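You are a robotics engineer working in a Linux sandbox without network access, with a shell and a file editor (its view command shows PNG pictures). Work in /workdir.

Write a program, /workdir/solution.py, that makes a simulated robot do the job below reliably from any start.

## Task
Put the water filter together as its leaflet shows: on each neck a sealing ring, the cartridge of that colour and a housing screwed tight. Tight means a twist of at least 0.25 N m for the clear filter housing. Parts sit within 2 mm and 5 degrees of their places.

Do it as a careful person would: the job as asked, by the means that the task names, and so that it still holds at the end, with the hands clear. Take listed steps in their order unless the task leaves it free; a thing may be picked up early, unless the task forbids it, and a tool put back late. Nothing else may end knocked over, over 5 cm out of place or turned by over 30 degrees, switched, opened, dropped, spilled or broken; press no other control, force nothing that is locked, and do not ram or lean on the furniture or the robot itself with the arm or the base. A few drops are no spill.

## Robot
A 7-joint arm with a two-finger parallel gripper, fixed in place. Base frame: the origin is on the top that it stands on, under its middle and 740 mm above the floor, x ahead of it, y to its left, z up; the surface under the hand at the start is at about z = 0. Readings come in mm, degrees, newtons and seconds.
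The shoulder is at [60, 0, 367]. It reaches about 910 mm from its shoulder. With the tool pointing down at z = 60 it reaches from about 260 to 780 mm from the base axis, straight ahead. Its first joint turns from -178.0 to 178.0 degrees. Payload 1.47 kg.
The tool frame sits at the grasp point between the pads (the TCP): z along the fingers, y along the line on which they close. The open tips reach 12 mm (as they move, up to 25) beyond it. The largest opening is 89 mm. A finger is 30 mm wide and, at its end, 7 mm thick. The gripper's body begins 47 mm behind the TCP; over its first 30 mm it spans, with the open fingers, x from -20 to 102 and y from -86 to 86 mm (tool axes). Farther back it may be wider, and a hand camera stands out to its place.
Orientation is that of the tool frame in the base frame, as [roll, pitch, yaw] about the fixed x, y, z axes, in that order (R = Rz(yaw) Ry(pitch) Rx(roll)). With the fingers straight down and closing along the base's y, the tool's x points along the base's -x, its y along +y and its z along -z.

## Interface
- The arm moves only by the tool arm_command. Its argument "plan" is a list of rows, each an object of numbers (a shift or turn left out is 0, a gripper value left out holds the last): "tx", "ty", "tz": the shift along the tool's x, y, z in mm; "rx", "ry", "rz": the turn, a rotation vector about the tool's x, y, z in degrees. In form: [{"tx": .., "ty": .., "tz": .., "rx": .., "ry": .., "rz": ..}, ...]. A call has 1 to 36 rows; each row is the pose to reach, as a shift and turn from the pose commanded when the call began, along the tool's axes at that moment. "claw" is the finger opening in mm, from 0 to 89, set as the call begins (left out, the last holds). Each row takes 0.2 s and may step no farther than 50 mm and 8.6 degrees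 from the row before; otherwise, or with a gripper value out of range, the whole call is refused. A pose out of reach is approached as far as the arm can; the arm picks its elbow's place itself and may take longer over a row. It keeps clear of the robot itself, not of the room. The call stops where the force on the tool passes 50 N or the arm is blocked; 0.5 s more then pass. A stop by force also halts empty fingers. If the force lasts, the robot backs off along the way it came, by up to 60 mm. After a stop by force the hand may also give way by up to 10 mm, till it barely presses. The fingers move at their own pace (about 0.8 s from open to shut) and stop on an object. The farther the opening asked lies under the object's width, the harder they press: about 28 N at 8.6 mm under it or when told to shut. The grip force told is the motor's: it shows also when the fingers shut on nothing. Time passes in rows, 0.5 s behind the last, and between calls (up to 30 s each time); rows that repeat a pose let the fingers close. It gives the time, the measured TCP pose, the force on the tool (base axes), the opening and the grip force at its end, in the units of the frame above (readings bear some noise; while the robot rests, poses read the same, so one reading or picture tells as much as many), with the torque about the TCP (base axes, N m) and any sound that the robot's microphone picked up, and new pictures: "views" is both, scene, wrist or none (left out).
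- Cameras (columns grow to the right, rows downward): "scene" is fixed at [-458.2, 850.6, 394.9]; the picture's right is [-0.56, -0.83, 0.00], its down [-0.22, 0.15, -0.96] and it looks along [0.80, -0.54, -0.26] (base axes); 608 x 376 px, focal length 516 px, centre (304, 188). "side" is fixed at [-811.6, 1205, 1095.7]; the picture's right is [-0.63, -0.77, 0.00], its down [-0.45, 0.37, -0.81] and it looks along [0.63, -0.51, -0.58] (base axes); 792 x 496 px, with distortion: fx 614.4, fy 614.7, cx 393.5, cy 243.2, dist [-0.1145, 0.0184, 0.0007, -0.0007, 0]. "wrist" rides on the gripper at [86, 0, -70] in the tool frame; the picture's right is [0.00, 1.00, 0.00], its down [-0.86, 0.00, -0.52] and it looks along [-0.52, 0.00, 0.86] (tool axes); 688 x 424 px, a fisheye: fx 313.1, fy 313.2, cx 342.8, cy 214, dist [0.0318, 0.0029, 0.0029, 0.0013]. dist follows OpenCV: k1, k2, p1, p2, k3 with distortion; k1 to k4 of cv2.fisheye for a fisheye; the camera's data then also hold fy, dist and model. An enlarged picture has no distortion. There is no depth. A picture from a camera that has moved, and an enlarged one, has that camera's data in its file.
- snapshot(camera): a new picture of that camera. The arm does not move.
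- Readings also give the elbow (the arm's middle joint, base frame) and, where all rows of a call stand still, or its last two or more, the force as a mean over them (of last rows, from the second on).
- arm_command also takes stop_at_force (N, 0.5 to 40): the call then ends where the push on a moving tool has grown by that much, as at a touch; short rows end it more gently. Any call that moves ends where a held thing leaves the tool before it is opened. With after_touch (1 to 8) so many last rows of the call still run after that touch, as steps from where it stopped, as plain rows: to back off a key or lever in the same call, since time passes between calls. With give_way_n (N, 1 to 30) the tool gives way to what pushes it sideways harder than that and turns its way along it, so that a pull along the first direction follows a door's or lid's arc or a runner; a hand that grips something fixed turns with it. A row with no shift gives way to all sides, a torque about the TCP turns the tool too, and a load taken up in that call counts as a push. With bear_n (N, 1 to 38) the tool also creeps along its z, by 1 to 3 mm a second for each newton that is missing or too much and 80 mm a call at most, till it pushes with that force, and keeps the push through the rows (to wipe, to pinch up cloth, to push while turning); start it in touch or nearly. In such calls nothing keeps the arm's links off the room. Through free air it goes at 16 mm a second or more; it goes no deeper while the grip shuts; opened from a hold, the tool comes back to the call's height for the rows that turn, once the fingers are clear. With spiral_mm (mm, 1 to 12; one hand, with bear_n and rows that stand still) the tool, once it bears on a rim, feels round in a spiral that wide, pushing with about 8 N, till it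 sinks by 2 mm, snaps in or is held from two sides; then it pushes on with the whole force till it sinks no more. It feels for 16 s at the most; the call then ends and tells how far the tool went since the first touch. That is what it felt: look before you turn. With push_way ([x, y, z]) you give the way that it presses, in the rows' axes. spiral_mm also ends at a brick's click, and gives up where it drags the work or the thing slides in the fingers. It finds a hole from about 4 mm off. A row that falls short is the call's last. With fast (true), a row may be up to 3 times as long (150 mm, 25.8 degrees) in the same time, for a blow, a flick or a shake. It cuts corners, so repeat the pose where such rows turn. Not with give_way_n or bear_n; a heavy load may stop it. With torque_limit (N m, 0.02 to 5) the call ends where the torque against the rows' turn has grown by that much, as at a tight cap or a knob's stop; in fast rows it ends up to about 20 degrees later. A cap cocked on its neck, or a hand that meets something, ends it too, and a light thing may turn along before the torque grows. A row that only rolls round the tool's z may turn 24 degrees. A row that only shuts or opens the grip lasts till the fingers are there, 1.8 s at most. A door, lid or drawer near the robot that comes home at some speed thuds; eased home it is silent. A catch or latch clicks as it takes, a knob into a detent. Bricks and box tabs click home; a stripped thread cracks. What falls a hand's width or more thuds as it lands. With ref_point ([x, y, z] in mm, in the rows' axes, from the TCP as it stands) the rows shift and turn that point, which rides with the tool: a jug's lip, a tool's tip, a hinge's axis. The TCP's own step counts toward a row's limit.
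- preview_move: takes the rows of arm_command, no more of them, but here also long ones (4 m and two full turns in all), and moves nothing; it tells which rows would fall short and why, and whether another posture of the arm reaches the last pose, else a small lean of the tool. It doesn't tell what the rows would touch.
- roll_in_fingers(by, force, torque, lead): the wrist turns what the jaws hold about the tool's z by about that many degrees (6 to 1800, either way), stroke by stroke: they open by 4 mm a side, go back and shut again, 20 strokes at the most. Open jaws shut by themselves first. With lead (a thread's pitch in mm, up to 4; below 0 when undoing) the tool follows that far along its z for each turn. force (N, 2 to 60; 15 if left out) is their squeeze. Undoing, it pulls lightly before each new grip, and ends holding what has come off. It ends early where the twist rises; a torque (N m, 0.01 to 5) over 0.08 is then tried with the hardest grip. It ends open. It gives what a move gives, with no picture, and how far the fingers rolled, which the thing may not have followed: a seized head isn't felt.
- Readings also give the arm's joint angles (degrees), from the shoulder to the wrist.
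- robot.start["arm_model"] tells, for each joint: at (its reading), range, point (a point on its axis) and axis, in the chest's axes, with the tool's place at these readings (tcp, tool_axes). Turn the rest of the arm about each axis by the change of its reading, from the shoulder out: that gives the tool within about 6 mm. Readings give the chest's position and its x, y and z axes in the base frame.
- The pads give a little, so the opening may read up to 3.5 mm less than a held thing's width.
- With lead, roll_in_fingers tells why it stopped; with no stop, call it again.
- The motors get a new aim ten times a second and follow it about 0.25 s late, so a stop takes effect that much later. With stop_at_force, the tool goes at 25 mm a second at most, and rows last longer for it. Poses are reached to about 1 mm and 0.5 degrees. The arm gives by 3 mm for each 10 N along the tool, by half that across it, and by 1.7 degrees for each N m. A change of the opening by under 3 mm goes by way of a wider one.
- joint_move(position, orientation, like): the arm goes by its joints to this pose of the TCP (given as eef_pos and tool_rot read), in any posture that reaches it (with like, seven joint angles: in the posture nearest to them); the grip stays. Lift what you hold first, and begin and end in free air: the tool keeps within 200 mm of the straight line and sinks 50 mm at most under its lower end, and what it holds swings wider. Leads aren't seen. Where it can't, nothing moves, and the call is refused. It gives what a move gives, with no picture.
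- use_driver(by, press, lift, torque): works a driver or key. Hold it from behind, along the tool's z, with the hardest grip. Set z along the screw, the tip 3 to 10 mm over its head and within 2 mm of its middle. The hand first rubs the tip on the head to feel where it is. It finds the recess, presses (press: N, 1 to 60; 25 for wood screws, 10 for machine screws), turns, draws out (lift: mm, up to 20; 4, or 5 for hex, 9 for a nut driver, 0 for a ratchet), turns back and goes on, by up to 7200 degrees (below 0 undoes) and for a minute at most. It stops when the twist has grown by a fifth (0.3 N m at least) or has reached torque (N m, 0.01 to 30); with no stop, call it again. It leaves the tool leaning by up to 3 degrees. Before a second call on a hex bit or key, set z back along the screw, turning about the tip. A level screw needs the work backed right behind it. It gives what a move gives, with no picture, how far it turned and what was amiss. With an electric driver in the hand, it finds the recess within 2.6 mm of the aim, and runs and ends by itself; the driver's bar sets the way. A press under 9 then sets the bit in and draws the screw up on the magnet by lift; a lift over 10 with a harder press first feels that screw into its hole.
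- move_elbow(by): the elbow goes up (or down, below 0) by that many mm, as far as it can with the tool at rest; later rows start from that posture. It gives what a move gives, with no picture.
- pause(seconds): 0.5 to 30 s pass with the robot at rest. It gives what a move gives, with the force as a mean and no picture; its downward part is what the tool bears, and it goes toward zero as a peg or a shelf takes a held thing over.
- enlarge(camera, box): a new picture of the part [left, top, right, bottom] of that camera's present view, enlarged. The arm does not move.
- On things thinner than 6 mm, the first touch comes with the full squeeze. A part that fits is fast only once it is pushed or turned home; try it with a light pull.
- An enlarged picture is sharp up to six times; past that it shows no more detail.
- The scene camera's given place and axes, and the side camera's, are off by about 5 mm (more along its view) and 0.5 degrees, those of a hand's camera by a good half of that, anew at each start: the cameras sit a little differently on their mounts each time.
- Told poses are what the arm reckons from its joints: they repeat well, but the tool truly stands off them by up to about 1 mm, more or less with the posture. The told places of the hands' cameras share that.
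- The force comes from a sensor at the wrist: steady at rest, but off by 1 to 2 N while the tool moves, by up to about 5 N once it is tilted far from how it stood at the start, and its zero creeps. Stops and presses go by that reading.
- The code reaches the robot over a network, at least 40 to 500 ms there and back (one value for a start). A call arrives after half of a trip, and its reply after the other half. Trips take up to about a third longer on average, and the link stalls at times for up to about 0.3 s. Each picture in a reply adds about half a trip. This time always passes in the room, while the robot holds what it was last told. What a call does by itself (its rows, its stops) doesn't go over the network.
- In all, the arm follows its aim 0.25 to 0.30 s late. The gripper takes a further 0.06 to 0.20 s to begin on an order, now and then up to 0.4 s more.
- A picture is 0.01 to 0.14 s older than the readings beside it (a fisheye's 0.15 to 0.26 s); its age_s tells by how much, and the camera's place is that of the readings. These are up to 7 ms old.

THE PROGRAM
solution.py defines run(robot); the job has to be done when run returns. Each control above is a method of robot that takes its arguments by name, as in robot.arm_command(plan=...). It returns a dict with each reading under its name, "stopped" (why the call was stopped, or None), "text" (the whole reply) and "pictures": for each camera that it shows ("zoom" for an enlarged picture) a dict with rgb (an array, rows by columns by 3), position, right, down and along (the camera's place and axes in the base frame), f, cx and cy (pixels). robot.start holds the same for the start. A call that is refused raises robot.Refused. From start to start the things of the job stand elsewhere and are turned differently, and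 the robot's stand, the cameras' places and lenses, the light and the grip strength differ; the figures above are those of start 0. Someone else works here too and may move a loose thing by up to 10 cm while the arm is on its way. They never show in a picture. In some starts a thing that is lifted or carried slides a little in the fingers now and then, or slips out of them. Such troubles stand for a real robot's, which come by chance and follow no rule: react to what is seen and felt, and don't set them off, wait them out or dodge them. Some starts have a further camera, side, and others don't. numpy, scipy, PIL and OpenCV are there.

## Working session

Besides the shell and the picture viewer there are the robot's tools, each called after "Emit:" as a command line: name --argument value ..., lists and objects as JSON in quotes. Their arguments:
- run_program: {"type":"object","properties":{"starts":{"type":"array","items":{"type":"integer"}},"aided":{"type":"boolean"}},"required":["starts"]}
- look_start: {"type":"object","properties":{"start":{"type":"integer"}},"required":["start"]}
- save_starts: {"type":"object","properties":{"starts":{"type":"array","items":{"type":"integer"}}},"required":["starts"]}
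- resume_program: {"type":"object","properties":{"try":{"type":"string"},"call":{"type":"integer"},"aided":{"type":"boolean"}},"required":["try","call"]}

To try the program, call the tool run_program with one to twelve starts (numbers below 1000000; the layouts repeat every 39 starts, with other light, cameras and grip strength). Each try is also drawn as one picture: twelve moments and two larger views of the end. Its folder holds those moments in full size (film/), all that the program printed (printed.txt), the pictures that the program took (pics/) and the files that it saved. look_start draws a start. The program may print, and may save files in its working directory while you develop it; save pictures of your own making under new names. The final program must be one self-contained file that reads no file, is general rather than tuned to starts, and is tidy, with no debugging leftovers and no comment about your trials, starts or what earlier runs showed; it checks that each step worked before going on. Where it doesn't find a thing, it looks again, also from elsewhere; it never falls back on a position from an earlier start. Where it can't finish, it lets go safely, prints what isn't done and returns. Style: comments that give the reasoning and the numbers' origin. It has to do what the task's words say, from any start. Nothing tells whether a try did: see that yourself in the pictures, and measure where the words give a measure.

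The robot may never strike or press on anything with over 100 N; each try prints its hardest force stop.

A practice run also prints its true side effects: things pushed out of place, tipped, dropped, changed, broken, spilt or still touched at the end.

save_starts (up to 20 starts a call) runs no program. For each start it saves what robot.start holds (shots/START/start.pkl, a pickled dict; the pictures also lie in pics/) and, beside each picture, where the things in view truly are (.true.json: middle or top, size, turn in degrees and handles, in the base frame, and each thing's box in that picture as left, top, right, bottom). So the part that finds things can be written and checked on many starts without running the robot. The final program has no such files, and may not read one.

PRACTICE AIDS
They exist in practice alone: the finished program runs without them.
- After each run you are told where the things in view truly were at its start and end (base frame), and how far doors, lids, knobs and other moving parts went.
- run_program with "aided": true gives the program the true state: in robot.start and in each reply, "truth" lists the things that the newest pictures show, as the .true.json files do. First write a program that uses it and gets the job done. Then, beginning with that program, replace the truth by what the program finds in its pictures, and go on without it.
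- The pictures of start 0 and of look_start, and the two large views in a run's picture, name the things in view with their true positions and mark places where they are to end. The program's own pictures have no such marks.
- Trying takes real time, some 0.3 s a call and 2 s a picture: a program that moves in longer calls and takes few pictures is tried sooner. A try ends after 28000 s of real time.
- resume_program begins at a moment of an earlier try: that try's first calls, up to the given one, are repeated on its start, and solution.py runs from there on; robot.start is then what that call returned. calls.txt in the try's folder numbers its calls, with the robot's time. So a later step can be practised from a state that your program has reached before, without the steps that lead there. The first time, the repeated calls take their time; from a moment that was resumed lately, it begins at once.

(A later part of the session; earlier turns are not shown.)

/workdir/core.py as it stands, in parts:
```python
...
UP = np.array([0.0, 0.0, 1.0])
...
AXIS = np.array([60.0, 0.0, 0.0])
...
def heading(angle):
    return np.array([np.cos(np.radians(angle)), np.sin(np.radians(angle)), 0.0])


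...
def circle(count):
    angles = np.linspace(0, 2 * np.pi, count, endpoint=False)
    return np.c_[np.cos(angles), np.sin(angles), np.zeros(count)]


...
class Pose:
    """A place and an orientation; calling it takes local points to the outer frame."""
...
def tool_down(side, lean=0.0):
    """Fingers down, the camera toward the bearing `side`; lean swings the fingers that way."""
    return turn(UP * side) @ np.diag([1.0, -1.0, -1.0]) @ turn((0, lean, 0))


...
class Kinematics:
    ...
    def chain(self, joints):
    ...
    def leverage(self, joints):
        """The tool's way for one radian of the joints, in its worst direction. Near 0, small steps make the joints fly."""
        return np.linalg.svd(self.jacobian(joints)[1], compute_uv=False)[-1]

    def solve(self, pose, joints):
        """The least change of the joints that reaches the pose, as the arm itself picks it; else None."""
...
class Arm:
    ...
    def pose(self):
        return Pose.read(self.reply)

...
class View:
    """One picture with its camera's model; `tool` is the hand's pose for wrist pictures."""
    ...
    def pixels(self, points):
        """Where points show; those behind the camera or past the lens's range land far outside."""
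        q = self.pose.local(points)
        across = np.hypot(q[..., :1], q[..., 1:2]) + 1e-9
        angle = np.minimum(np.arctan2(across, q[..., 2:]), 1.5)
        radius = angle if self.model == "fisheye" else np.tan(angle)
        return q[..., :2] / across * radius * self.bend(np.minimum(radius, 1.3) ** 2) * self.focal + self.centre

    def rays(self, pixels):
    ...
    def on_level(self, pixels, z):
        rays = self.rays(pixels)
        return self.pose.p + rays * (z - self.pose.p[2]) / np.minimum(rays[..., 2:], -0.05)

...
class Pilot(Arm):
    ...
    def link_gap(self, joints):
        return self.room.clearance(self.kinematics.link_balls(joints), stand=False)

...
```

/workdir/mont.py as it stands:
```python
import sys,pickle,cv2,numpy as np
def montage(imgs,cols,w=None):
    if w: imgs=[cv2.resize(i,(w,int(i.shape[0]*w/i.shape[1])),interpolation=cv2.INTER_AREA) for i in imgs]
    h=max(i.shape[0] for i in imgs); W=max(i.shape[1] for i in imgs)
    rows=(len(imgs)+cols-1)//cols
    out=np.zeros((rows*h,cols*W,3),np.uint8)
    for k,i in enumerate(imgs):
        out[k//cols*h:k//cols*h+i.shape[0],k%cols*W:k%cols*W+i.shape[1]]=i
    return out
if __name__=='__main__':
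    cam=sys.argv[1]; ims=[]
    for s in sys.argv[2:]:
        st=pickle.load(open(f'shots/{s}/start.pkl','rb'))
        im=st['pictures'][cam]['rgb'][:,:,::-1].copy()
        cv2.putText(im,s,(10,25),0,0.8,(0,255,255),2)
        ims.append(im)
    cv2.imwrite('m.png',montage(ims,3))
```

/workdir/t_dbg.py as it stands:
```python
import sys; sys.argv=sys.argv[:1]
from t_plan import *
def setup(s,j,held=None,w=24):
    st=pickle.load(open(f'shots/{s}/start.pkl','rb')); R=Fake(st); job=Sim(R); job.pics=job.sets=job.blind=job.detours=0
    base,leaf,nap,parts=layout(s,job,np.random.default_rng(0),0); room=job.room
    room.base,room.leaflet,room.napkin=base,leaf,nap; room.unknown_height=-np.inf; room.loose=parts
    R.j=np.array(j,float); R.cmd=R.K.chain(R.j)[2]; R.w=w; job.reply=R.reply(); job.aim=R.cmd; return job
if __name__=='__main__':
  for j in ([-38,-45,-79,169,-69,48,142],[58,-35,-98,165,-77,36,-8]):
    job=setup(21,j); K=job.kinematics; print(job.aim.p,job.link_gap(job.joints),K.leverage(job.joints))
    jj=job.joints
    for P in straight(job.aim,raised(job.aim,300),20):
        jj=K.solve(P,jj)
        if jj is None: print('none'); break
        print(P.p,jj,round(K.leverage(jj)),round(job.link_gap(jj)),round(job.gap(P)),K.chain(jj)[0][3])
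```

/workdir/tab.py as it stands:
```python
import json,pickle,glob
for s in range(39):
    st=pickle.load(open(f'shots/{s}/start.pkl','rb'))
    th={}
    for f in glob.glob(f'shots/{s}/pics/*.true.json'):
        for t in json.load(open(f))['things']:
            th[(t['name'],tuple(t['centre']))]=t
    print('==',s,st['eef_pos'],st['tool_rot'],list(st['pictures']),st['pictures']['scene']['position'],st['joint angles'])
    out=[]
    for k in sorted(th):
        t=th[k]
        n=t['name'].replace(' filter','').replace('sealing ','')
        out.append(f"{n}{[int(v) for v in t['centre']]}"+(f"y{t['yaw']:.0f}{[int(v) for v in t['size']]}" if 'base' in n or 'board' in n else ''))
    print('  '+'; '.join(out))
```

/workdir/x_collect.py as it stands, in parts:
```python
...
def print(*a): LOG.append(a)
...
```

```bash
cd /workdir && export OMP_NUM_THREADS=1 OPENBLAS_NUM_THREADS=1 && cat > t_man.py <<'E'
from t_dbg import *
job=setup(12,[-20,-20,0,150,0,40,0]); K=job.kinematics
rng=np.random.default_rng(0)
for r,z in ((180,81),(200,81),(180,137),(220,81)):
    print(r,z); sols=[]
    P=Pose(AXIS+heading(0)*r+UP*z,tool_down(90))
    for i in range(400):
        j=rng.uniform([-120,-60,-120,120,-170,-90,-170],[120,60,120,178,170,90,170])
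        for _ in range(3):
            q=K.solve(P,j)
            if q is not None: sols.append(q); break
            break
    sols=np.array(sols); sols=sols[sols[:,4]>=0]; sols=sols[np.lexsort((sols[:,4],np.sign(sols[:,2]),np.sign(sols[:,5])))]; last=None
    for q in sols:
        if last is None or np.abs(q-last).max()>25: print('   ',q,'lev %.0f gap %.0f'%(K.leverage(q),job.link_gap(q)),K.chain(q)[0][3]); last=q
E
python3 t_man.py | head -120
```

```text
180 81
    [ 110.  -59.  -98.  170.   88.  -59. -171.] lev 54 gap 156 [ 195. -224.  509.]
    [ 126.  -18. -107.  166.  116.  -19.  171.] lev 28 gap 112 [161. -55. 642.]
    [ -71.   66.   81.  170.   86.  -64. -172.] lev 58 gap 170 [ 196. -239.  481.]
    [-42.  14.  59. 163. 130. -15. 155.] lev 24 gap 123 [160. -31. 646.]
    [-23.  11.  33. 159. 152. -13. 127.] lev 24 gap 121 [164. -13. 646.]
    [ 124.   41.  -87.  178.   90.   41. -142.] lev 46 gap -20 [ -4. 189. 588.]
    [ -56.  -37.   92.  178.   89.   37. -142.] lev 43 gap -8 [  4. 178. 599.]
200 81
    [ 127.  -22. -110.  163.  113.  -23.  170.] lev 33 gap 87 [176. -73. 631.]
    [ 162.  -13. -155.  154.  157.  -15.  119.] lev 29 gap 110 [176. -13. 641.]
    [-50.  20.  67. 162. 118. -21. 166.] lev 32 gap 94 [174. -62. 635.]
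    [-30.  15.  42. 157. 142. -16. 138.] lev 28 gap 110 [174. -25. 641.]
    [-13.  13.  19. 154. 163. -15. 111.] lev 29 gap 110 [176.  -9. 641.]
    [ 123.   10. -101.  177.   62.   11. -130.] lev 25 gap 117 [ 81.  61. 657.]
    [ 121.   71.  -80.  174.   97.   70. -142.] lev 66 gap -24 [-40. 266. 456.]
    [ 128.   99.  -73.  175.  108.   97. -137.] lev 54 gap -26 [-79. 257. 308.]
    [ -49.   -8.   69.  178.   56.    9. -126.] lev 25 gap 128 [ 84.  47. 660.]
    [ -64.  -39.   95.  174.   87.   39. -144.] lev 51 gap 0 [ 24. 191. 592.]
    [ -60.  -65.   99.  174.   96.   64. -143.] lev 68 gap -27 [-29. 258. 486.]
    [ -54.  -90.  104.  175.  104.   89. -139.] lev 58 gap -20 [-69. 268. 354.]
180 137
    [ 93. -30. -74. 164. 128. -37. 157.] lev 49 gap 86 [ 117. -130.  629.]
    [ 82. -12. -72. 159. 154. -27. 124.] lev 23 gap 126 [103. -52. 657.]
    [-88.  27. 106. 163. 131. -35. 153.] lev 45 gap 95 [ 114. -118.  635.]
    [-101.   10.  110.  158.  159.  -26.  118.] lev 19 gap 126 [102. -42. 659.]
220 81
    [ 132.  -23. -117.  157.  118.  -24.  163.] lev 37 gap 75 [187. -71. 627.]
    [ 154.  -17. -144.  152.  146.  -17.  132.] lev 33 gap 97 [186. -26. 635.]
    [-52.  26.  68. 158. 113. -26. 168.] lev 38 gap 74 [189. -87. 621.]
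    [-33.  18.  45. 153. 137. -19. 143.] lev 33 gap 93 [185. -37. 634.]
    [-16.  16.  23. 150. 158. -16. 117.] lev 33 gap 99 [187. -15. 636.]
    [ 168.    3. -165.  178.    8.    5.  -95.] lev 15 gap 149 [ 97.   6. 662.]
    [ 148.    3. -140.  177.   23.    6. -105.] lev 16 gap 149 [ 98.  16. 662.]
    [ 111.    7.  -95.  175.   50.    9. -123.] lev 16 gap 133 [ 98.  48. 658.]
    [ 108.   29.  -83.  171.   80.   29. -143.] lev 42 gap 47 [ 65. 156. 620.]
    [ 123.  103.  -75.  171.  107.  101. -139.] lev 59 gap -21 [-50. 264. 286.]
    [ -0.  -3.   0. 178.   0.   5. -90.] lev 15 gap 149 [ 97.   0. 662.]
    [ -23.   -3.   29.  178.   16.    5. -101.] lev 16 gap 149 [ 97.  12. 662.]
    [ -53.   -4.   65.  176.   36.    7. -113.] lev 17 gap 145 [ 98.  29. 661.]
    [ -74.  -15.   95.  172.   67.   16. -135.] lev 23 gap 101 [ 89.  90. 649.]
    [ -69.  -46.   97.  170.   88.   45. -145.] lev 64 gap 5 [ 32. 219. 567.]
    [ -58. -101.  105.  171.  106.   98. -139.] lev 61 gap -17 [-48. 269. 300.]
```

```bash
cd /workdir && export OMP_NUM_THREADS=1 OPENBLAS_NUM_THREADS=1 && ls runs/ | tail -20; ls runs/018_start21/pics | head -40; cat show.py | head -30; cat runs/018_start21/pics/001_wrist.json | head -c 600
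```

```text
014_start28
014_start29
014_start31
014_start32
014_start38
014_start4
014_start6
015_start104
015_start39
015_start68
016_start0
017_start0
018_start0
018_start21
018_start28
018_start5
019_start21
020_start0
021_start0
022_start12
000_scene.json
000_scene.png
000_side.json
000_side.png
000_wrist.json
000_wrist.png
005_wrist.json
005_wrist.png
008_wrist.json
008_wrist.png
012_wrist.json
012_wrist.png
015_wrist.json
015_wrist.png
019_wrist.json
019_wrist.png
022_wrist.json
022_wrist.png
026_wrist.json
026_wrist.png
030_zoom.json
030_zoom.png
035_zoom.json
035_zoom.png
039_zoom.json
039_zoom.png
043_zoom.json
043_zoom.png
048_zoom.json
048_zoom.png
054_zoom.json
054_zoom.png
063_zoom.json
063_zoom.png
071_zoom.json
071_zoom.png
075_zoom.json
075_zoom.png
078_zoom.json
078_zoom.png
import sys,glob,cv2
from mont import montage
d=sys.argv[1]; d=sorted(glob.glob('runs/*'))[-1] if d=='last' else d
fs=sorted(glob.glob(d+'/pics/*'+sys.argv[2]+'*.png'))
if len(sys.argv)>5: fs=eval('fs['+sys.argv[5]+']')
ims=[]
for f in fs:
    i=cv2.imread(f); cv2.putText(i,f.split('/')[-1][:3],(5,30),0,1,(0,255,255),2); ims.append(i)
print(d,len(fs)); cv2.imwrite('m.png',montage(ims,int(sys.argv[3]),int(sys.argv[4])))cat: runs/018_start21/pics/001_wrist.json: No such file or directory
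```

```bash
cd /workdir && export OMP_NUM_THREADS=1 OPENBLAS_NUM_THREADS=1 && cat > t_plate.py <<'E'
import sys,json,glob
from core import *
from mont import montage
def load(f):
    d=json.load(open(f.replace('.png','.json'))); d['rgb']=cv2.imread(f)[...,::-1].copy(); return d
ims=[]
for f in sorted(glob.glob('runs/018_start21/pics/*wrist.png'))[:8]+['runs/018_start21/pics/000_scene.png']:
    d=load(f); v=View(d); im=(255*(cv2.imread(f)/255.)**0.6).astype(np.uint8)
    for z,c in ((120,(0,0,255)),(100,(0,255,0))):
        cs=np.array([[-142,-122,z],[142,-122,z],[142,235,z],[-142,235,z],[-142,-122,z]],float)
        pts=np.vstack([np.linspace(a,b,30) for a,b in zip(cs,cs[1:])])
        for p in v.pixels(pts):
            if abs(p).max()<2000: cv2.circle(im,tuple(p.astype(int)),1,c,-1)
    cv2.putText(im,f[-13:-4],(5,30),0,1,(0,255,255),2); ims.append(im)
cv2.imwrite('m.png',montage(ims,3,620))
E
python3 t_plate.py
```

```text
(no output)
```

View /workdir/m.png

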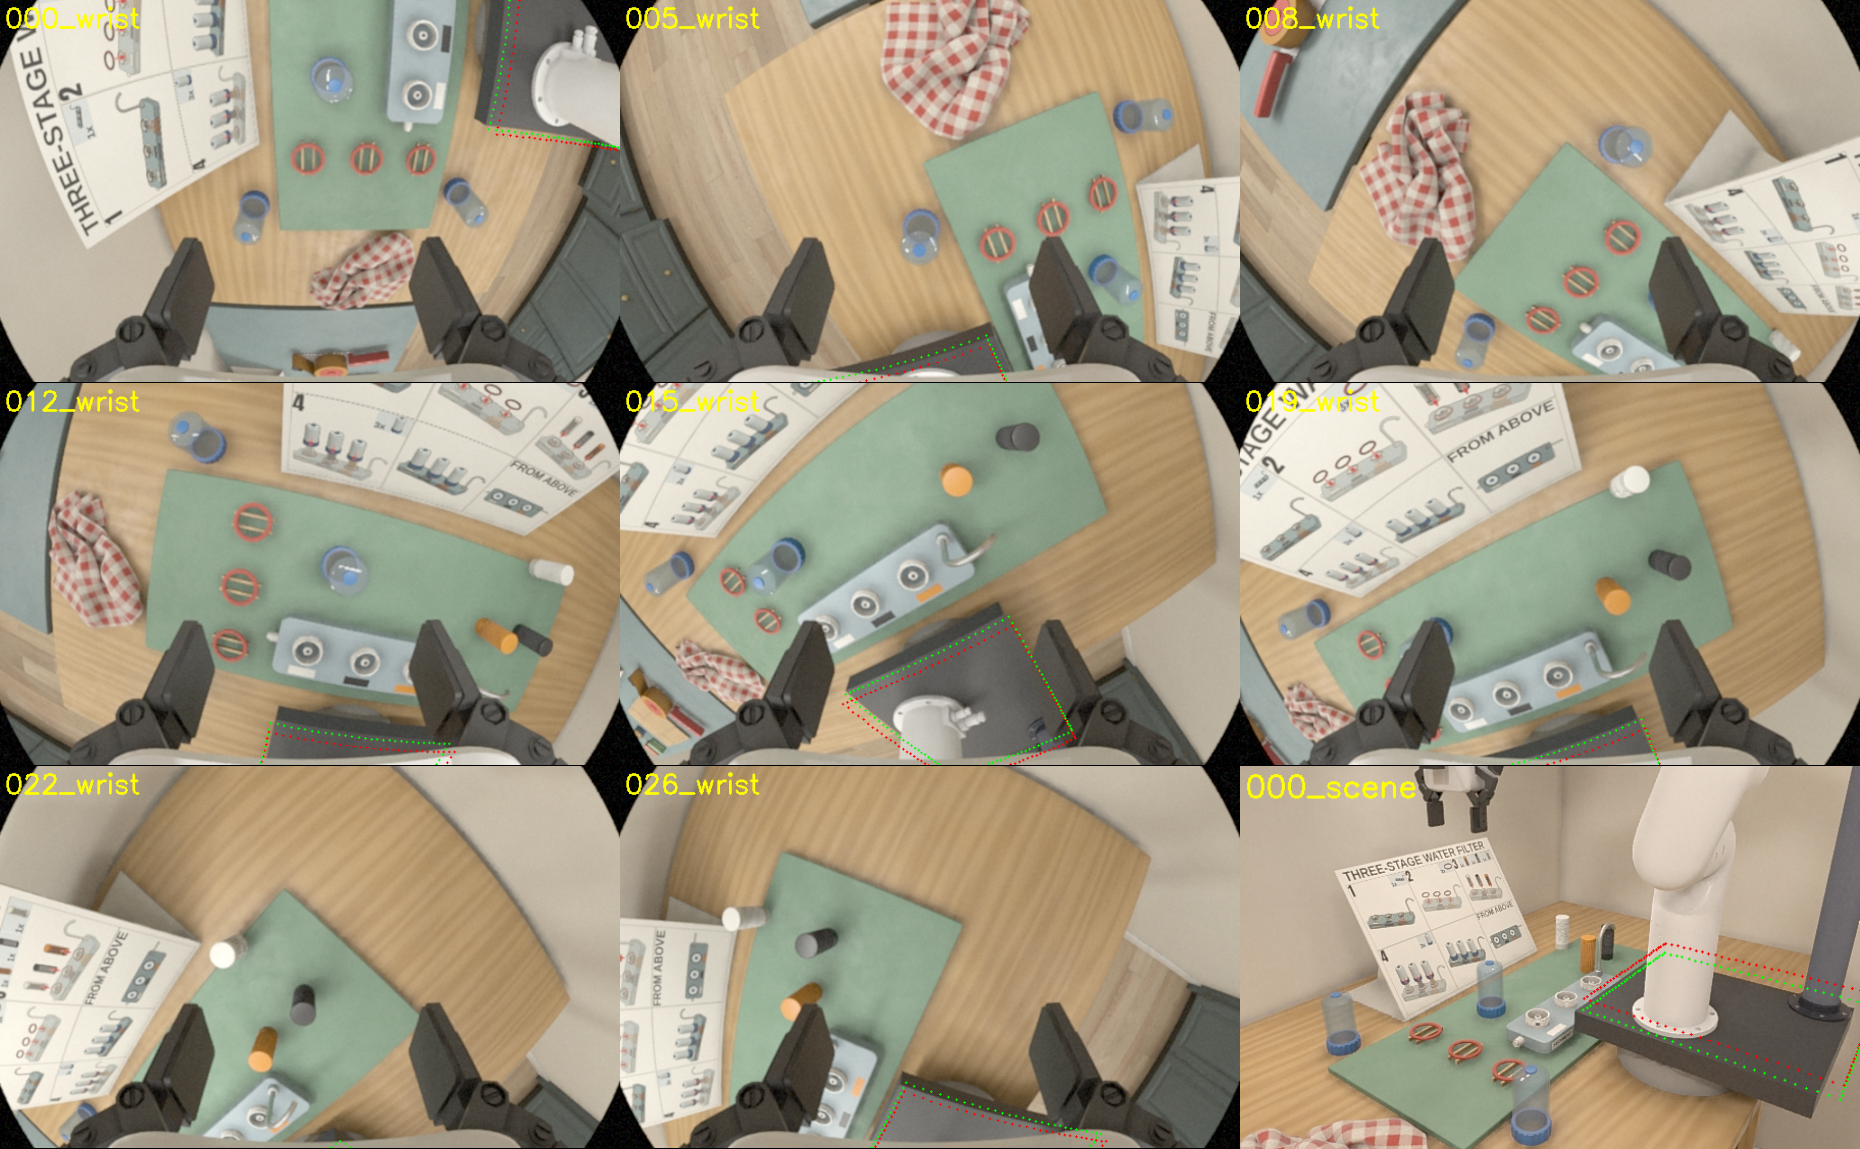

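```bash
cd /workdir && export OMP_NUM_THREADS=1 OPENBLAS_NUM_THREADS=1 && cat > t_plate.py <<'E'
import sys,json,glob
from core import *
from mont import montage
def load(f):
    d=json.load(open(f.replace('.png','.json'))); d['rgb']=cv2.imread(f)[...,::-1].copy(); return d
ims=[]
X0,X1,Y0,Y1,Z0,Z1,R,RZ=eval(sys.argv[1])
for f,box in [('runs/018_start21/pics/000_wrist.png',(480,0,688,200)),('runs/018_start21/pics/015_wrist.png',(220,220,520,424)),('runs/018_start21/pics/026_wrist.png',(260,300,560,424)),('runs/018_start21/pics/012_wrist.png',(260,320,520,424)),('runs/018_start21/pics/000_scene.png',(300,170,608,376)),('shots/12/pics/000_scene.png',(320,160,608,340))]:
    d=load(f); v=View(d); im=(255*(cv2.imread(f)/255.)**0.5).astype(np.uint8); S=3
    im=cv2.resize(im[box[1]:box[3],box[0]:box[2]],None,fx=S,fy=S,interpolation=cv2.INTER_CUBIC)
    sets=[]
    for z,c in ((Z0,(0,0,255)),(Z1,(0,255,0))):
        cs=np.array([[X0,Y0,z],[X1,Y0,z],[X1,Y1,z],[X0,Y1,z],[X0,Y0,z]],float)
        sets.append((np.vstack([np.linspace(a,b,20) for a,b in zip(cs,cs[1:])]),c))
    sets+=[(circle(60)*R,(255,0,0)),(circle(60)*R+UP*RZ,(255,255,0))]
    for pts,c in sets:
        for p in (v.pixels(pts)+.5-box[:2])*S:
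            if abs(p).max()<2000: cv2.circle(im,tuple(p.astype(int)),1,c,-1)
    ims.append(im)
H=np.zeros((1250,1900,3),np.uint8); pos=[(0,0),(640,0),(0,620),(940,620),(0,1000),(0,0)]
cv2.imwrite('m.png',montage(ims,2,900))
E
python3 t_plate.py "-140,140,-120,220,60,100,125,20"
```

```text
(no output)
```

View /workdir/m.png

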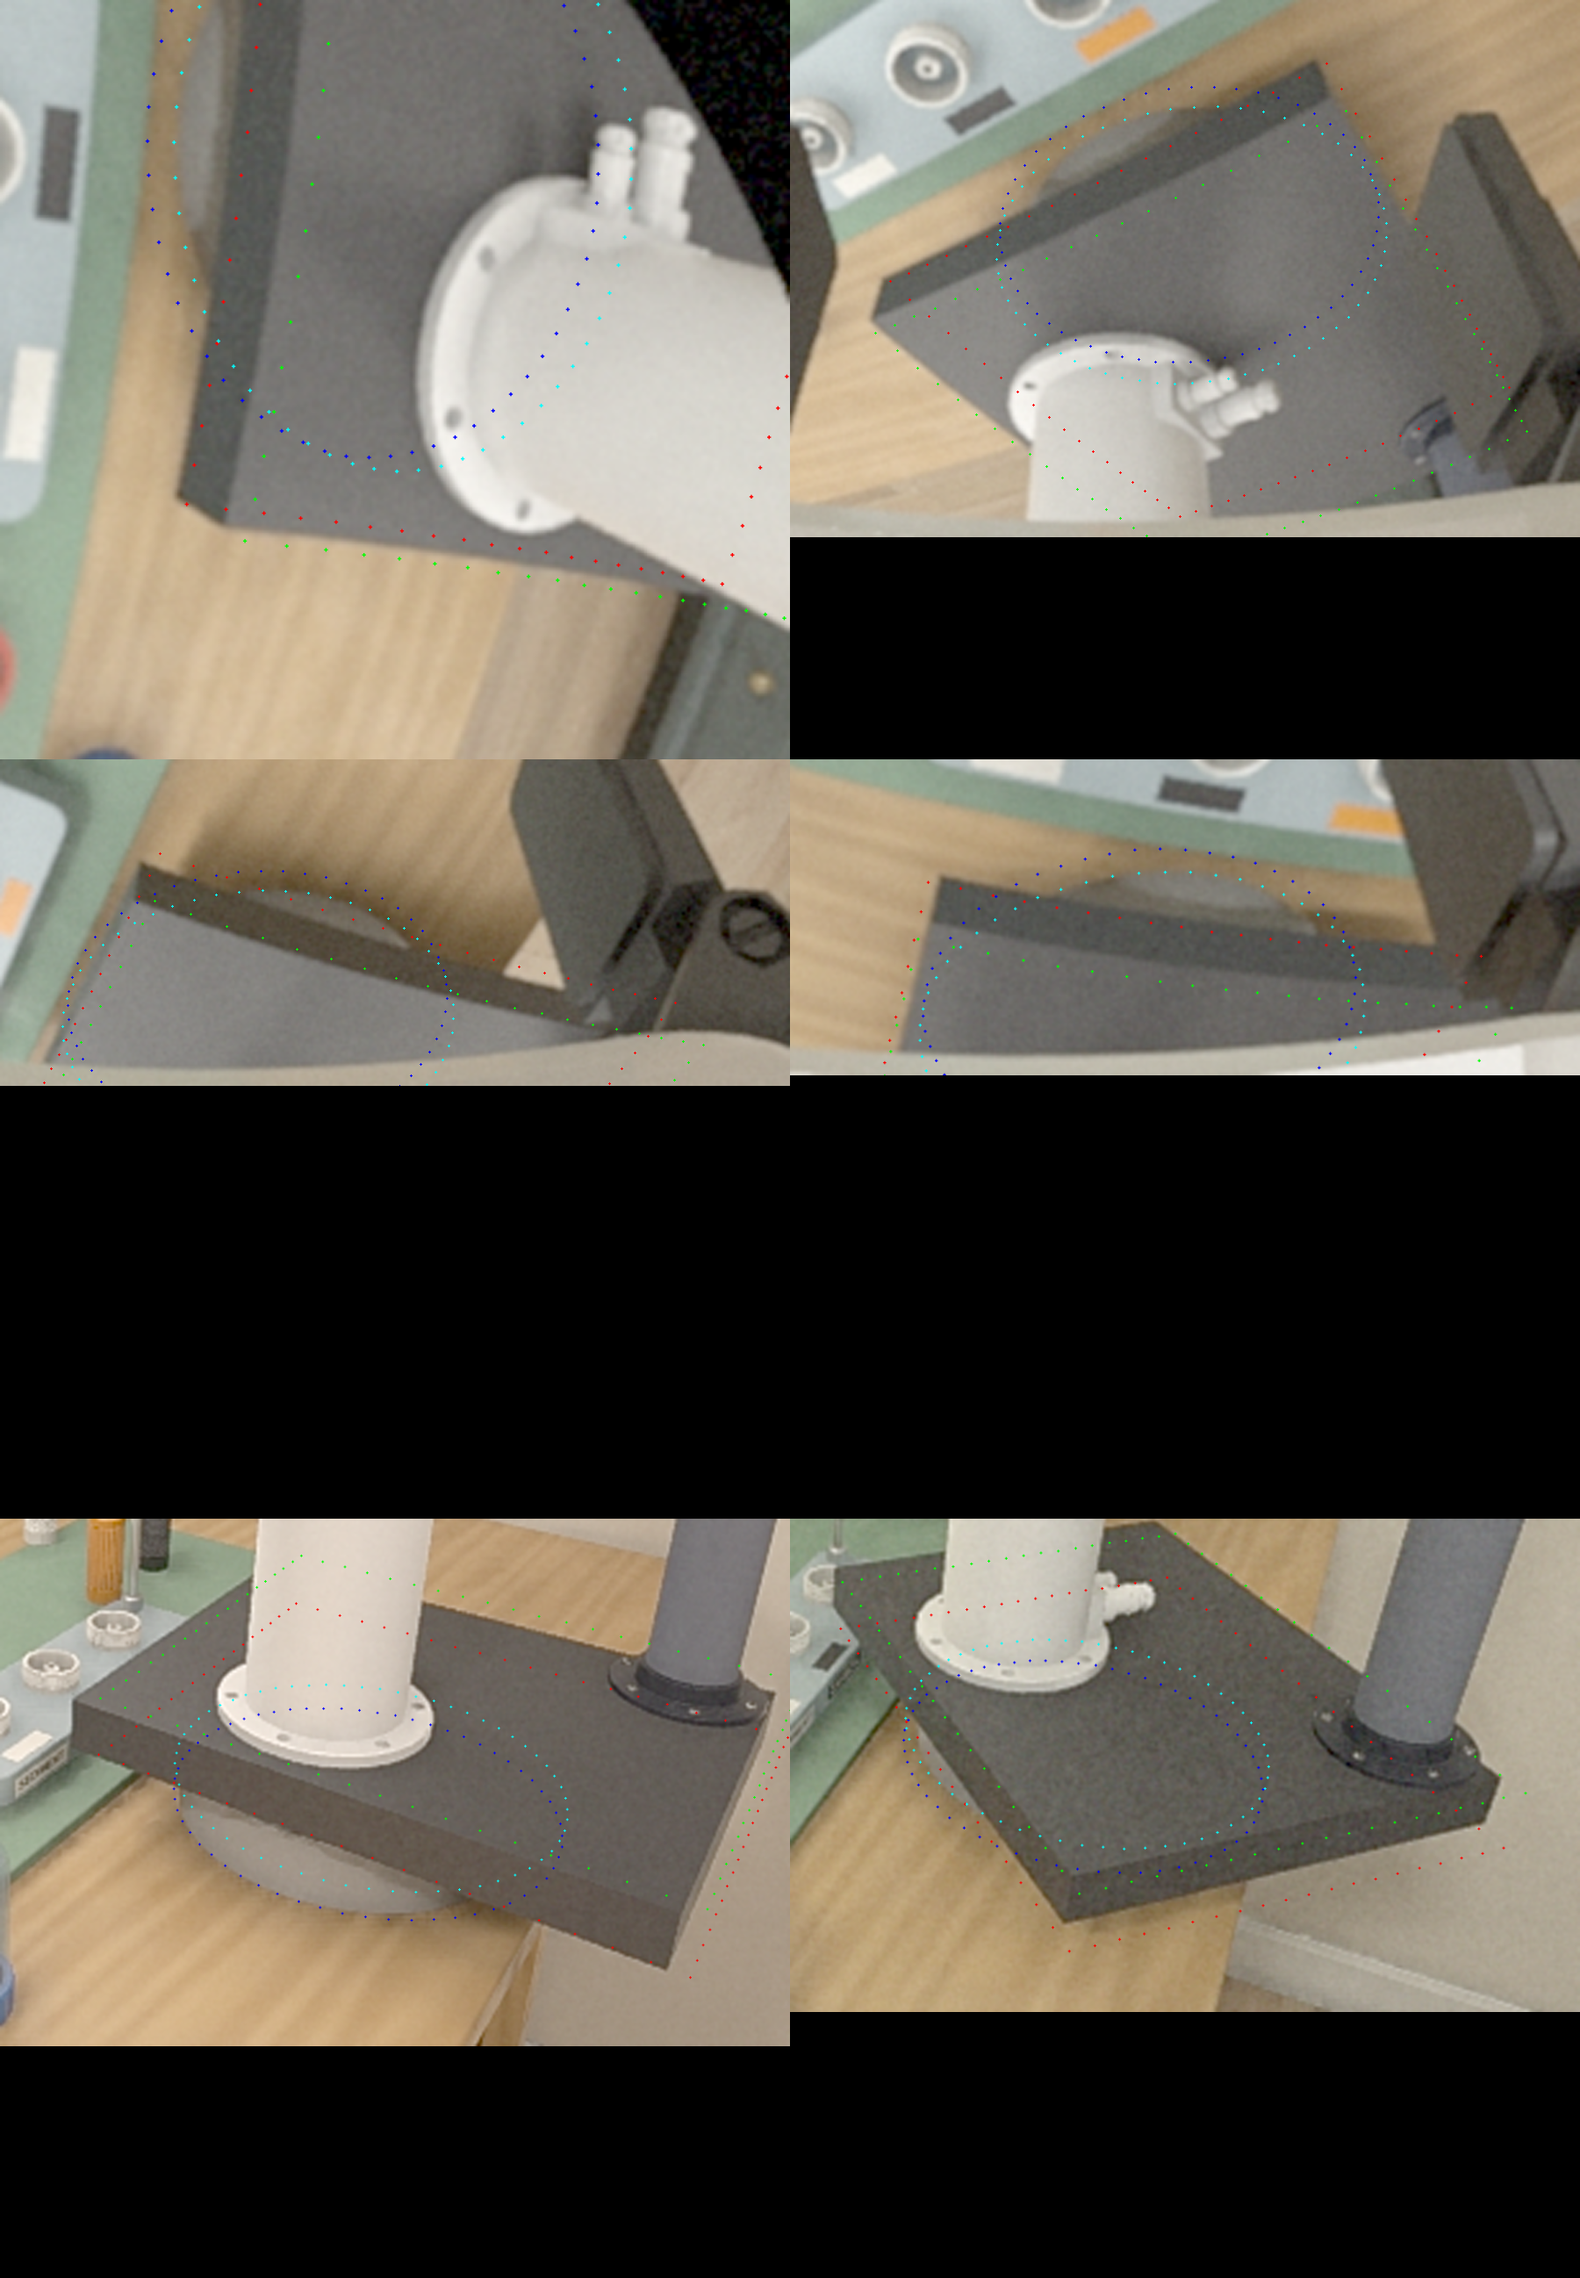

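```bash
cd /workdir && export OMP_NUM_THREADS=1 OPENBLAS_NUM_THREADS=1 && cat > t_plate2.py <<'E'
import sys,json,glob
from core import *
np.set_printoptions(suppress=True,precision=1)
def V(f):
    d=json.load(open(f.replace('.png','.json'))); d['rgb']=cv2.imread(f)[...,::-1].copy(); return View(d)
r='runs/018_start21/pics/'
def tri(obs):
    A=np.zeros((3,3)); b=np.zeros(3)
    for f,p in obs:
        v=V(f); d=v.rays(np.array(p)-.5); M=np.eye(3)-np.outer(d,d); w=1/np.linalg.norm(v.pose.p-[0,0,100])**2; A+=M*w; b+=M@v.pose.p*w
    return np.linalg.solve(A,b)
s12='shots/12/pics/000_scene.png'
print(tri([(r+'000_wrist.png',(539.4,138.7)),(r+'015_wrist.png',(251.2,341.1)),(r+'012_wrist.png',(307.6,373.1)),(r+'000_scene.png',(328.9,240.2))]))
print(tri([(r+'000_wrist.png',(526.7,130.8)),(r+'015_wrist.png',(255.3,326.4)),(r+'012_wrist.png',(309.5,358.4)),(r+'000_scene.png',(328.2,258.8))]))
print(tri([(r+'026_wrist.png',(311.5,353)),(r+'015_wrist.png',(424.1,256.5))]),tri([(r+'026_wrist.png',(313.8,339.1)),(r+'015_wrist.png',(420.8,242.9))]))
for f,p in ((r+'000_scene.png',(564.8,322.8)),(r+'000_scene.png',(601.8,238.7)),(s12,(421.4,290.3)),(s12,(578.4,254.6)),(s12,(336.2,178.4)),(r+'000_scene.png',(328.9,240.2))): print(V(f).on_level(np.array(p)-.5,100))
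E
python3 t_plate2.py; python3 tab.py | cut -c1-170
```

```text
[ 136.2 -129.9   98.1]
[ 136.8 -129.6   66.2]
[-135.3 -128.2   95.7] [-137.8 -128.7   68.5]
[148.4 209.3 100. ]
[-111.6  208.6  100. ]
[139.  206.6 100. ]
[-137.   204.5  100. ]
[ 138.8 -141.2  100. ]
[ 149.4 -133.1  100. ]
== 0 [148.2, 482.1, 277.2] [-180.0, 0.0, -180.0] ['scene', 'wrist', 'side'] [-458.2  850.6  394.9] [74.0, 6.9, 5.9, 117.2, -0.9, 56.0, -99.7]
  black cartridge[264, 60, 52]; clear housing[99, 533, 51]; clear housing[330, 618, 63]; clear housing[378, 316, 63]; filter base[213, 300, 79]y-90[351, 92, 135]; green p
== 1 [348.1, 104.1, 361.0] [-180.0, 0.0, -180.0] ['scene', 'wrist', 'side'] [499.5 844.8 531. ] [60.3, -40.9, -31.7, 140.8, -20.7, 76.4, -139.6]
  black cartridge[385, -141, 52]; clear housing[445, -31, 63]; clear housing[472, 177, 63]; clear housing[778, 57, 26]; filter base[257, -44, 79]y-135[351, 92, 135]; gree
== 2 [439.7, -145.8, 292.5] [-180.0, 0.1, -179.9] ['scene', 'wrist', 'side'] [  10.5  -21.1 1042.9] [-109.4, -52.2, 72.1, 129.3, 50.2, 78.4, 119.2]
  black cartridge[206, -383, 52]; clear housing[335, -108, 63]; clear housing[350, 162, 63]; clear housing[552, -27, 63]; filter base[186, -115, 79]y-135[351, 92, 135]; f
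== 3 [397.3, -187.0, 286.2] [180.0, 0.0, -180.0] ['scene', 'wrist', 'side'] [1070.8  271.5  380.7] [-64.0, -16.0, 33.4, 137.8, 10.5, 56.1, 142.5]
  black cartridge[212, -411, 52]; clear housing[434, -347, 63]; clear housing[604, -456, 51]; clear housing[619, -100, 51]; filter base[300, -213, 79]y-180[351, 92, 135];
== 4 [437.3, 306.5, 294.7] [-180.0, 0.0, -179.9] ['scene', 'wrist', 'side'] [-146.4 1049.6  480.6] [29.0, 5.0, 10.4, 116.6, -1.0, 58.5, -140.3]
  black cartridge[381, -10, 52]; clear housing[192, 507, 63]; clear housing[311, 292, 63]; clear housing[524, 634, 26]; filter base[213, 200, 79]y-90[351, 92, 135]; filte
== 5 [437.5, -151.2, 360.0] [180.0, 0.0, -180.0] ['scene', 'wrist', 'side'] [1110.1  350.4  541.6] [-52.2, -15.0, 27.5, 125.3, 7.5, 68.3, 151.8]
  black cartridge[278, -331, 52]; clear housing[610, -197, 63]; clear housing[644, -279, 63]; clear housing[752, -460, 25]; filter base[300, -213, 79]y-180[351, 92, 135];
== 6 [445.2, -285.7, 271.7] [-179.9, 0.0, -179.9] ['scene', 'wrist', 'side'] [ 648.9 1020.9  614.6] [-22.3, 5.4, -14.6, 120.2, 1.6, 54.5, 142.1]
  black cartridge[218, -478, 16]; clear housing[394, -103, 63]; clear housing[494, 127, 63]; clear housing[603, 26, 63]; filter base[222, -80, 79]y-135[351, 92, 135]; fil
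== 7 [399.8, -332.7, 334.5] [-180.0, 0.0, 180.0] ['scene', 'wrist', 'side'] [595.8 665.  475.3] [-43.0, 0.9, -1.4, 114.7, 0.0, 64.4, 135.6]
  black cartridge[140, -453, 52]; clear housing[337, 261, 26]; clear housing[356, -134, 63]; clear housing[580, -68, 51]; filter base[186, -115, 79]y-135[351, 92, 135]; f
== 8 [220.9, -392.8, 350.9] [180.0, 0.0, 179.9] ['scene', 'wrist', 'side'] [944.  346.3 533. ] [-71.4, -9.5, 3.5, 123.2, 0.6, 66.2, 111.9]
  black cartridge[-23, -247, 52]; clear housing[630, -279, 63]; clear housing[648, -172, 63]; clear housing[650, -353, 63]; filter base[300, -213, 79]y-180[351, 92, 135];
== 9 [444.2, -130.4, 281.0] [180.0, 0.0, -180.0] ['scene', 'wrist', 'side'] [1008.4  310.1  338.6] [-107.0, -51.5, 73.6, 130.5, 50.7, 76.4, 121.6]
  black cartridge[-51, -296, 52]; clear housing[461, -310, 63]; clear housing[652, -297, 63]; clear housing[654, -521, 26]; filter base[300, -213, 79]y-180[351, 92, 135];
== 10 [-9.7, 527.6, 261.2] [180.0, 0.0, 180.0] ['scene', 'wrist', 'side'] [-166.6 1079.5  456.8] [92.2, 15.6, 5.8, 108.4, -1.9, 56.1, -81.2]
  black cartridge[403, 240, 52]; clear housing[201, 652, 63]; clear housing[299, 647, 63]; clear housing[364, 327, 63]; filter base[213, 300, 79]y-90[351, 92, 135]; green
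== 11 [183.7, -421.0, 362.7] [-180.0, 0.0, 180.0] ['scene', 'wrist', 'side'] [1124.4  215.9  416.4] [-76.7, -7.1, 2.9, 118.8, 0.4, 68.3, 106.0]
  black cartridge[162, -345, 52]; clear housing[284, -304, 63]; clear housing[609, -84, 51]; clear housing[612, -336, 63]; filter base[300, -213, 79]y-180[351, 92, 135]; 
== 12 [448.9, -187.3, 302.1] [-180.0, 0.2, 179.9] ['scene', 'wrist', 'side'] [433.5 618.2 534.8] [-42.1, -5.9, 15.9, 127.5, 2.0, 58.0, 152.8]
  black cartridge[-38, -377, 52]; clear housing[310, 181, 51]; clear housing[390, 61, 63]; clear housing[483, -36, 63]; filter base[151, -150, 79]y-135[351, 92, 135]; fil
== 13 [456.0, -79.2, 302.1] [-180.0, 0.0, 180.0] ['scene', 'wrist', 'side'] [663.3 978.1 458.2] [-99.9, -54.1, 70.4, 128.6, 50.6, 81.1, 128.3]
  black cartridge[95, -334, 52]; clear housing[312, -198, 63]; clear housing[350, 128, 63]; clear housing[611, -133, 25]; filter base[151, -150, 79]y-135[351, 92, 135]; f
== 14 [255.0, -427.9, 306.1] [180.0, 0.0, 180.0] ['scene', 'wrist', 'side'] [1264.9  408.9  645. ] [-66.1, 1.4, 0.7, 118.9, 0.0, 59.7, 114.5]
  black cartridge[77, -377, 52]; clear housing[376, -394, 63]; clear housing[627, -522, 26]; clear housing[630, -306, 63]; filter base[300, -213, 79]y-180[351, 92, 135]; 
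== 15 [325.5, -199.0, 274.7] [-180.0, 0.0, 180.0] ['scene', 'wrist', 'side'] [946.3 276.7 435.4] [-50.7, -24.0, 13.3, 148.7, 6.6, 54.9, 137.6]
  black cartridge[58, -332, 52]; clear housing[286, -98, 51]; clear housing[423, -145, 63]; clear housing[554, -491, 25]; filter base[100, -213, 79]y-180[351, 92, 135]; g
== 16 [484.7, 214.4, 294.4] [180.0, 0.0, 180.0] ['scene', 'wrist', 'side'] [ 506.5 1109.1  585.3] [12.6, 3.2, 14.4, 118.9, -1.0, 58.0, -152.5]
  black cartridge[215, -334, 52]; clear housing[212, 180, 26]; clear housing[359, 136, 63]; clear housing[537, -56, 63]; orange cartridge[283, -224, 52]; red napkin[560, 
== 17 [483.4, 76.2, 356.5] [-179.9, 0.0, 180.0] ['scene', 'wrist', 'side'] [1143.6   12.9  350.7] [93.3, -33.2, -69.1, 119.5, -31.9, 76.0, -143.7]
  black cartridge[-35, -376, 52]; clear housing[428, -315, 63]; clear housing[544, -41, 25]; clear housing[583, -88, 51]; orange cartridge[238, -386, 52]; red ring[530, -
== 18 [462.7, -1.4, 287.6] [180.0, 0.0, 179.9] ['scene', 'wrist', 'side'] [1349.6 -576.1  638. ] [75.8, -31.4, -68.9, 132.7, -32.8, 63.8, -153.9]
  black cartridge[-243, -296, 52]; clear housing[319, -86, 51]; clear housing[430, -279, 63]; clear housing[551, -481, 25]; orange cartridge[-170, -228, 52]; red napkin[6
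== 19 [200.8, -393.8, 281.9] [180.0, 0.0, 180.0] ['scene', 'wrist', 'side'] [1055.9   -5.3  524.9] [-74.1, -6.7, 3.7, 132.1, 0.5, 54.6, 109.3]
  black cartridge[135, -300, 52]; clear housing[344, -298, 63]; clear housing[396, -386, 63]; clear housing[647, -268, 63]; filter base[300, -213, 79]y-180[351, 92, 135];
== 20 [372.4, -284.3, 320.3] [-180.0, 0.0, 180.0] ['scene', 'wrist', 'side'] [1389.7  371.2  661.7] [-49.2, -8.5, 6.6, 127.3, 1.1, 61.1, 136.8]
  black cartridge[124, -411, 52]; clear housing[429, -373, 63]; clear housing[558, -101, 51]; clear housing[615, -193, 63]; filter base[300, -213, 79]y180[351, 92, 135]; 
== 21 [129.5, -371.1, 364.6] [-179.9, -0.1, -179.9] ['scene', 'wrist', 'side'] [742.1 261.4 494.2] [-85.5, -19.2, 5.4, 130.0, 1.8, 69.1, 98.9]
  black cartridge[-259, -304, 52]; clear housing[97, -343, 63]; clear housing[298, -89, 51]; clear housing[326, -472, 51]; filter base[0, -213, 79]y-180[351, 92, 135]; fi
== 22 [193.5, -373.9, 334.3] [179.9, 0.0, 180.0] ['scene', 'wrist', 'side'] [935.  404.5 352.9] [-76.5, -14.1, 5.7, 130.4, 1.6, 63.7, 108.3]
  black cartridge[237, -392, 52]; clear housing[435, -402, 63]; clear housing[607, -281, 63]; clear housing[663, -463, 51]; filter base[300, -213, 79]y-180[351, 92, 135];
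== 23 [459.9, -47.7, 334.7] [179.9, -0.1, -180.0] ['scene', 'wrist', 'side'] [1218.8  653.5  487.9] [-93.4, -50.6, 66.7, 125.6, 45.6, 83.2, 135.3]
  black cartridge[168, -384, 52]; clear housing[420, -375, 63]; clear housing[603, -309, 63]; clear housing[638, -48, 26]; filter base[300, -213, 79]y180[351, 92, 135]; g
== 24 [312.9, 310.7, 319.1] [180.0, 0.0, 179.9] ['scene', 'wrist', 'side'] [331.7 825.8 485.4] [44.6, -12.7, 5.9, 131.6, 1.5, 61.0, -130.3]
  black cartridge[325, -137, 52]; clear housing[327, 201, 51]; clear housing[428, 209, 63]; clear housing[684, 31, 51]; orange cartridge[250, -285, 52]; red ring[399, 139
== 25 [364.7, 141.8, 354.9] [-179.9, -0.1, 179.9] ['scene', 'wrist', 'side'] [491.3 828.9 443.5] [63.1, -32.6, -31.7, 137.4, -17.3, 72.1, -138.8]
  black cartridge[95, -241, 52]; clear housing[438, 249, 63]; clear housing[492, -69, 63]; clear housing[709, 5, 26]; filter base[257, -44, 79]y-135[351, 92, 135]; green 
== 26 [459.6, -56.7, 298.9] [-179.9, 0.1, -180.0] ['scene', 'wrist', 'side'] [452.5 761.4 469.9] [-95.7, -52.4, 70.8, 129.3, 49.6, 79.2, 132.4]
  black cartridge[221, -308, 52]; clear housing[320, 257, 25]; clear housing[364, -158, 63]; clear housing[472, 130, 63]; filter base[222, -80, 79]y-135[351, 92, 135]; fi
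== 27 [370.6, -209.3, 307.3] [-180.0, 0.0, 179.9] ['scene', 'wrist', 'side'] [867.8 158.  522. ] [-53.5, -18.0, 18.2, 137.7, 6.4, 59.6, 140.7]
  black cartridge[-47, -385, 52]; clear housing[178, -339, 63]; clear housing[380, -279, 63]; clear housing[449, -520, 25]; filter base[50, -213, 79]y-180[351, 92, 135]; 
== 28 [460.5, -49.7, 355.4] [-180.0, 0.0, -179.9] ['scene', 'wrist', 'side'] [1081.5  381.8  562.3] [-94.4, -51.0, 64.7, 123.0, 44.7, 86.4, 135.0]
  black cartridge[103, -314, 52]; clear housing[618, -426, 63]; clear housing[664, -91, 51]; clear housing[768, -473, 25]; filter base[300, -213, 79]y-180[351, 92, 135]; 
== 29 [427.5, -14.3, 303.7] [-180.0, 0.1, 179.9] ['scene', 'wrist', 'side'] [872.5  33.4 525.3] [-99.8, 58.0, 115.4, 135.0, -50.5, 83.2, -139.7]
  black cartridge[82, -304, 52]; clear housing[178, -380, 63]; clear housing[364, -85, 51]; clear housing[372, -426, 63]; orange cartridge[-355, -336, 16]; red napkin[580
== 30 [414.4, -206.1, 338.0] [-180.0, 0.0, 180.0] ['scene', 'wrist', 'side'] [1512.9  492.8  526.5] [-47.3, -12.2, 16.0, 127.6, 3.7, 64.2, 146.7]
  black cartridge[-35, -342, 52]; clear housing[249, -89, 51]; clear housing[355, -291, 63]; clear housing[401, -518, 25]; orange cartridge[-281, -384, 52]; red napkin[58
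== 31 [255.8, -336.5, 345.7] [180.0, 0.0, -179.8] ['scene', 'wrist', 'side'] [1110.5  262.5  531.2] [-65.5, -16.2, 5.2, 130.4, 1.6, 65.7, 118.7]
  black cartridge[309, -403, 52]; clear housing[626, -305, 63]; clear housing[659, -35, 26]; clear housing[719, -475, 25]; filter base[300, -213, 79]y180[351, 92, 135]; f
== 32 [399.7, 288.3, 290.8] [-179.9, 0.0, -179.9] ['scene', 'wrist', 'side'] [ 690.5 1036.1  413.9] [34.8, -2.2, 5.5, 125.6, 0.1, 56.6, -139.9]
  black cartridge[-165, -266, 16]; clear housing[332, -120, 63]; clear housing[406, -50, 63]; clear housing[552, 71, 63]; orange cartridge[3, -318, 52]; red napkin[631, 2
== 33 [268.7, -344.9, 361.7] [180.0, 0.0, 180.0] ['scene', 'wrist', 'side'] [1158.3  109.6  480.2] [-65.0, -14.0, 5.7, 125.8, 1.5, 68.2, 119.9]
  black cartridge[247, -392, 52]; clear housing[460, -314, 63]; clear housing[566, -93, 51]; clear housing[663, -533, 25]; filter base[300, -213, 79]y-180[351, 92, 135]; 
== 34 [451.8, -101.5, 319.3] [180.0, 0.0, -179.9] ['scene', 'wrist', 'side'] [966.2 292.6 531.9] [-103.2, -53.9, 68.5, 126.7, 49.2, 83.4, 125.4]
  black cartridge[190, -363, 52]; clear housing[595, -97, 51]; clear housing[634, -304, 63]; clear housing[656, -462, 51]; filter base[300, -213, 79]y-180[351, 92, 135]; 
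== 35 [176.3, -404.8, 327.3] [-180.0, 0.0, 180.0] ['scene', 'wrist', 'side'] [1161.5   36.5  446.1] [-77.9, -9.1, 3.7, 126.7, 0.7, 62.3, 105.5]
  black cartridge[82, -348, 52]; clear housing[380, -343, 63]; clear housing[519, -92, 51]; clear housing[616, -49, 26]; filter base[300, -213, 79]y180[351, 92, 135]; fil
== 36 [75.7, 502.2, 273.7] [180.0, 0.0, -179.9] ['scene', 'wrist', 'side'] [-486.5  724.5  387.6] [82.8, 9.3, 5.7, 114.7, -1.1, 56.1, -91.0]
  black cartridge[321, -61, 52]; clear housing[45, 435, 25]; clear housing[222, 419, 63]; clear housing[396, 244, 63]; orange cartridge[360, -252, 52]; red napkin[262, 63
== 37 [232.2, -404.6, 329.6] [180.0, 0.0, -180.0] ['scene', 'wrist', 'side'] [1021.   173.1  481.1] [-69.4, -5.6, 2.4, 122.8, 0.2, 62.9, 112.8]
  black cartridge[278, -384, 52]; clear housing[622, -403, 63]; clear housing[640, -98, 51]; clear housing[656, -260, 63]; filter base[300, -213, 79]y-180[351, 92, 135]; 
== 38 [452.8, -96.5, 303.9] [180.0, 0.0, -179.9] ['scene', 'wrist', 'side'] [1357.9  368.9  637.7] [-102.6, -54.2, 70.3, 128.3, 50.5, 81.5, 125.7]
  black cartridge[56, -424, 52]; clear housing[573, -94, 51]; clear housing[631, -308, 63]; clear housing[643, -457, 51]; filter base[300, -213, 79]y-180[351, 92, 135]; g
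```

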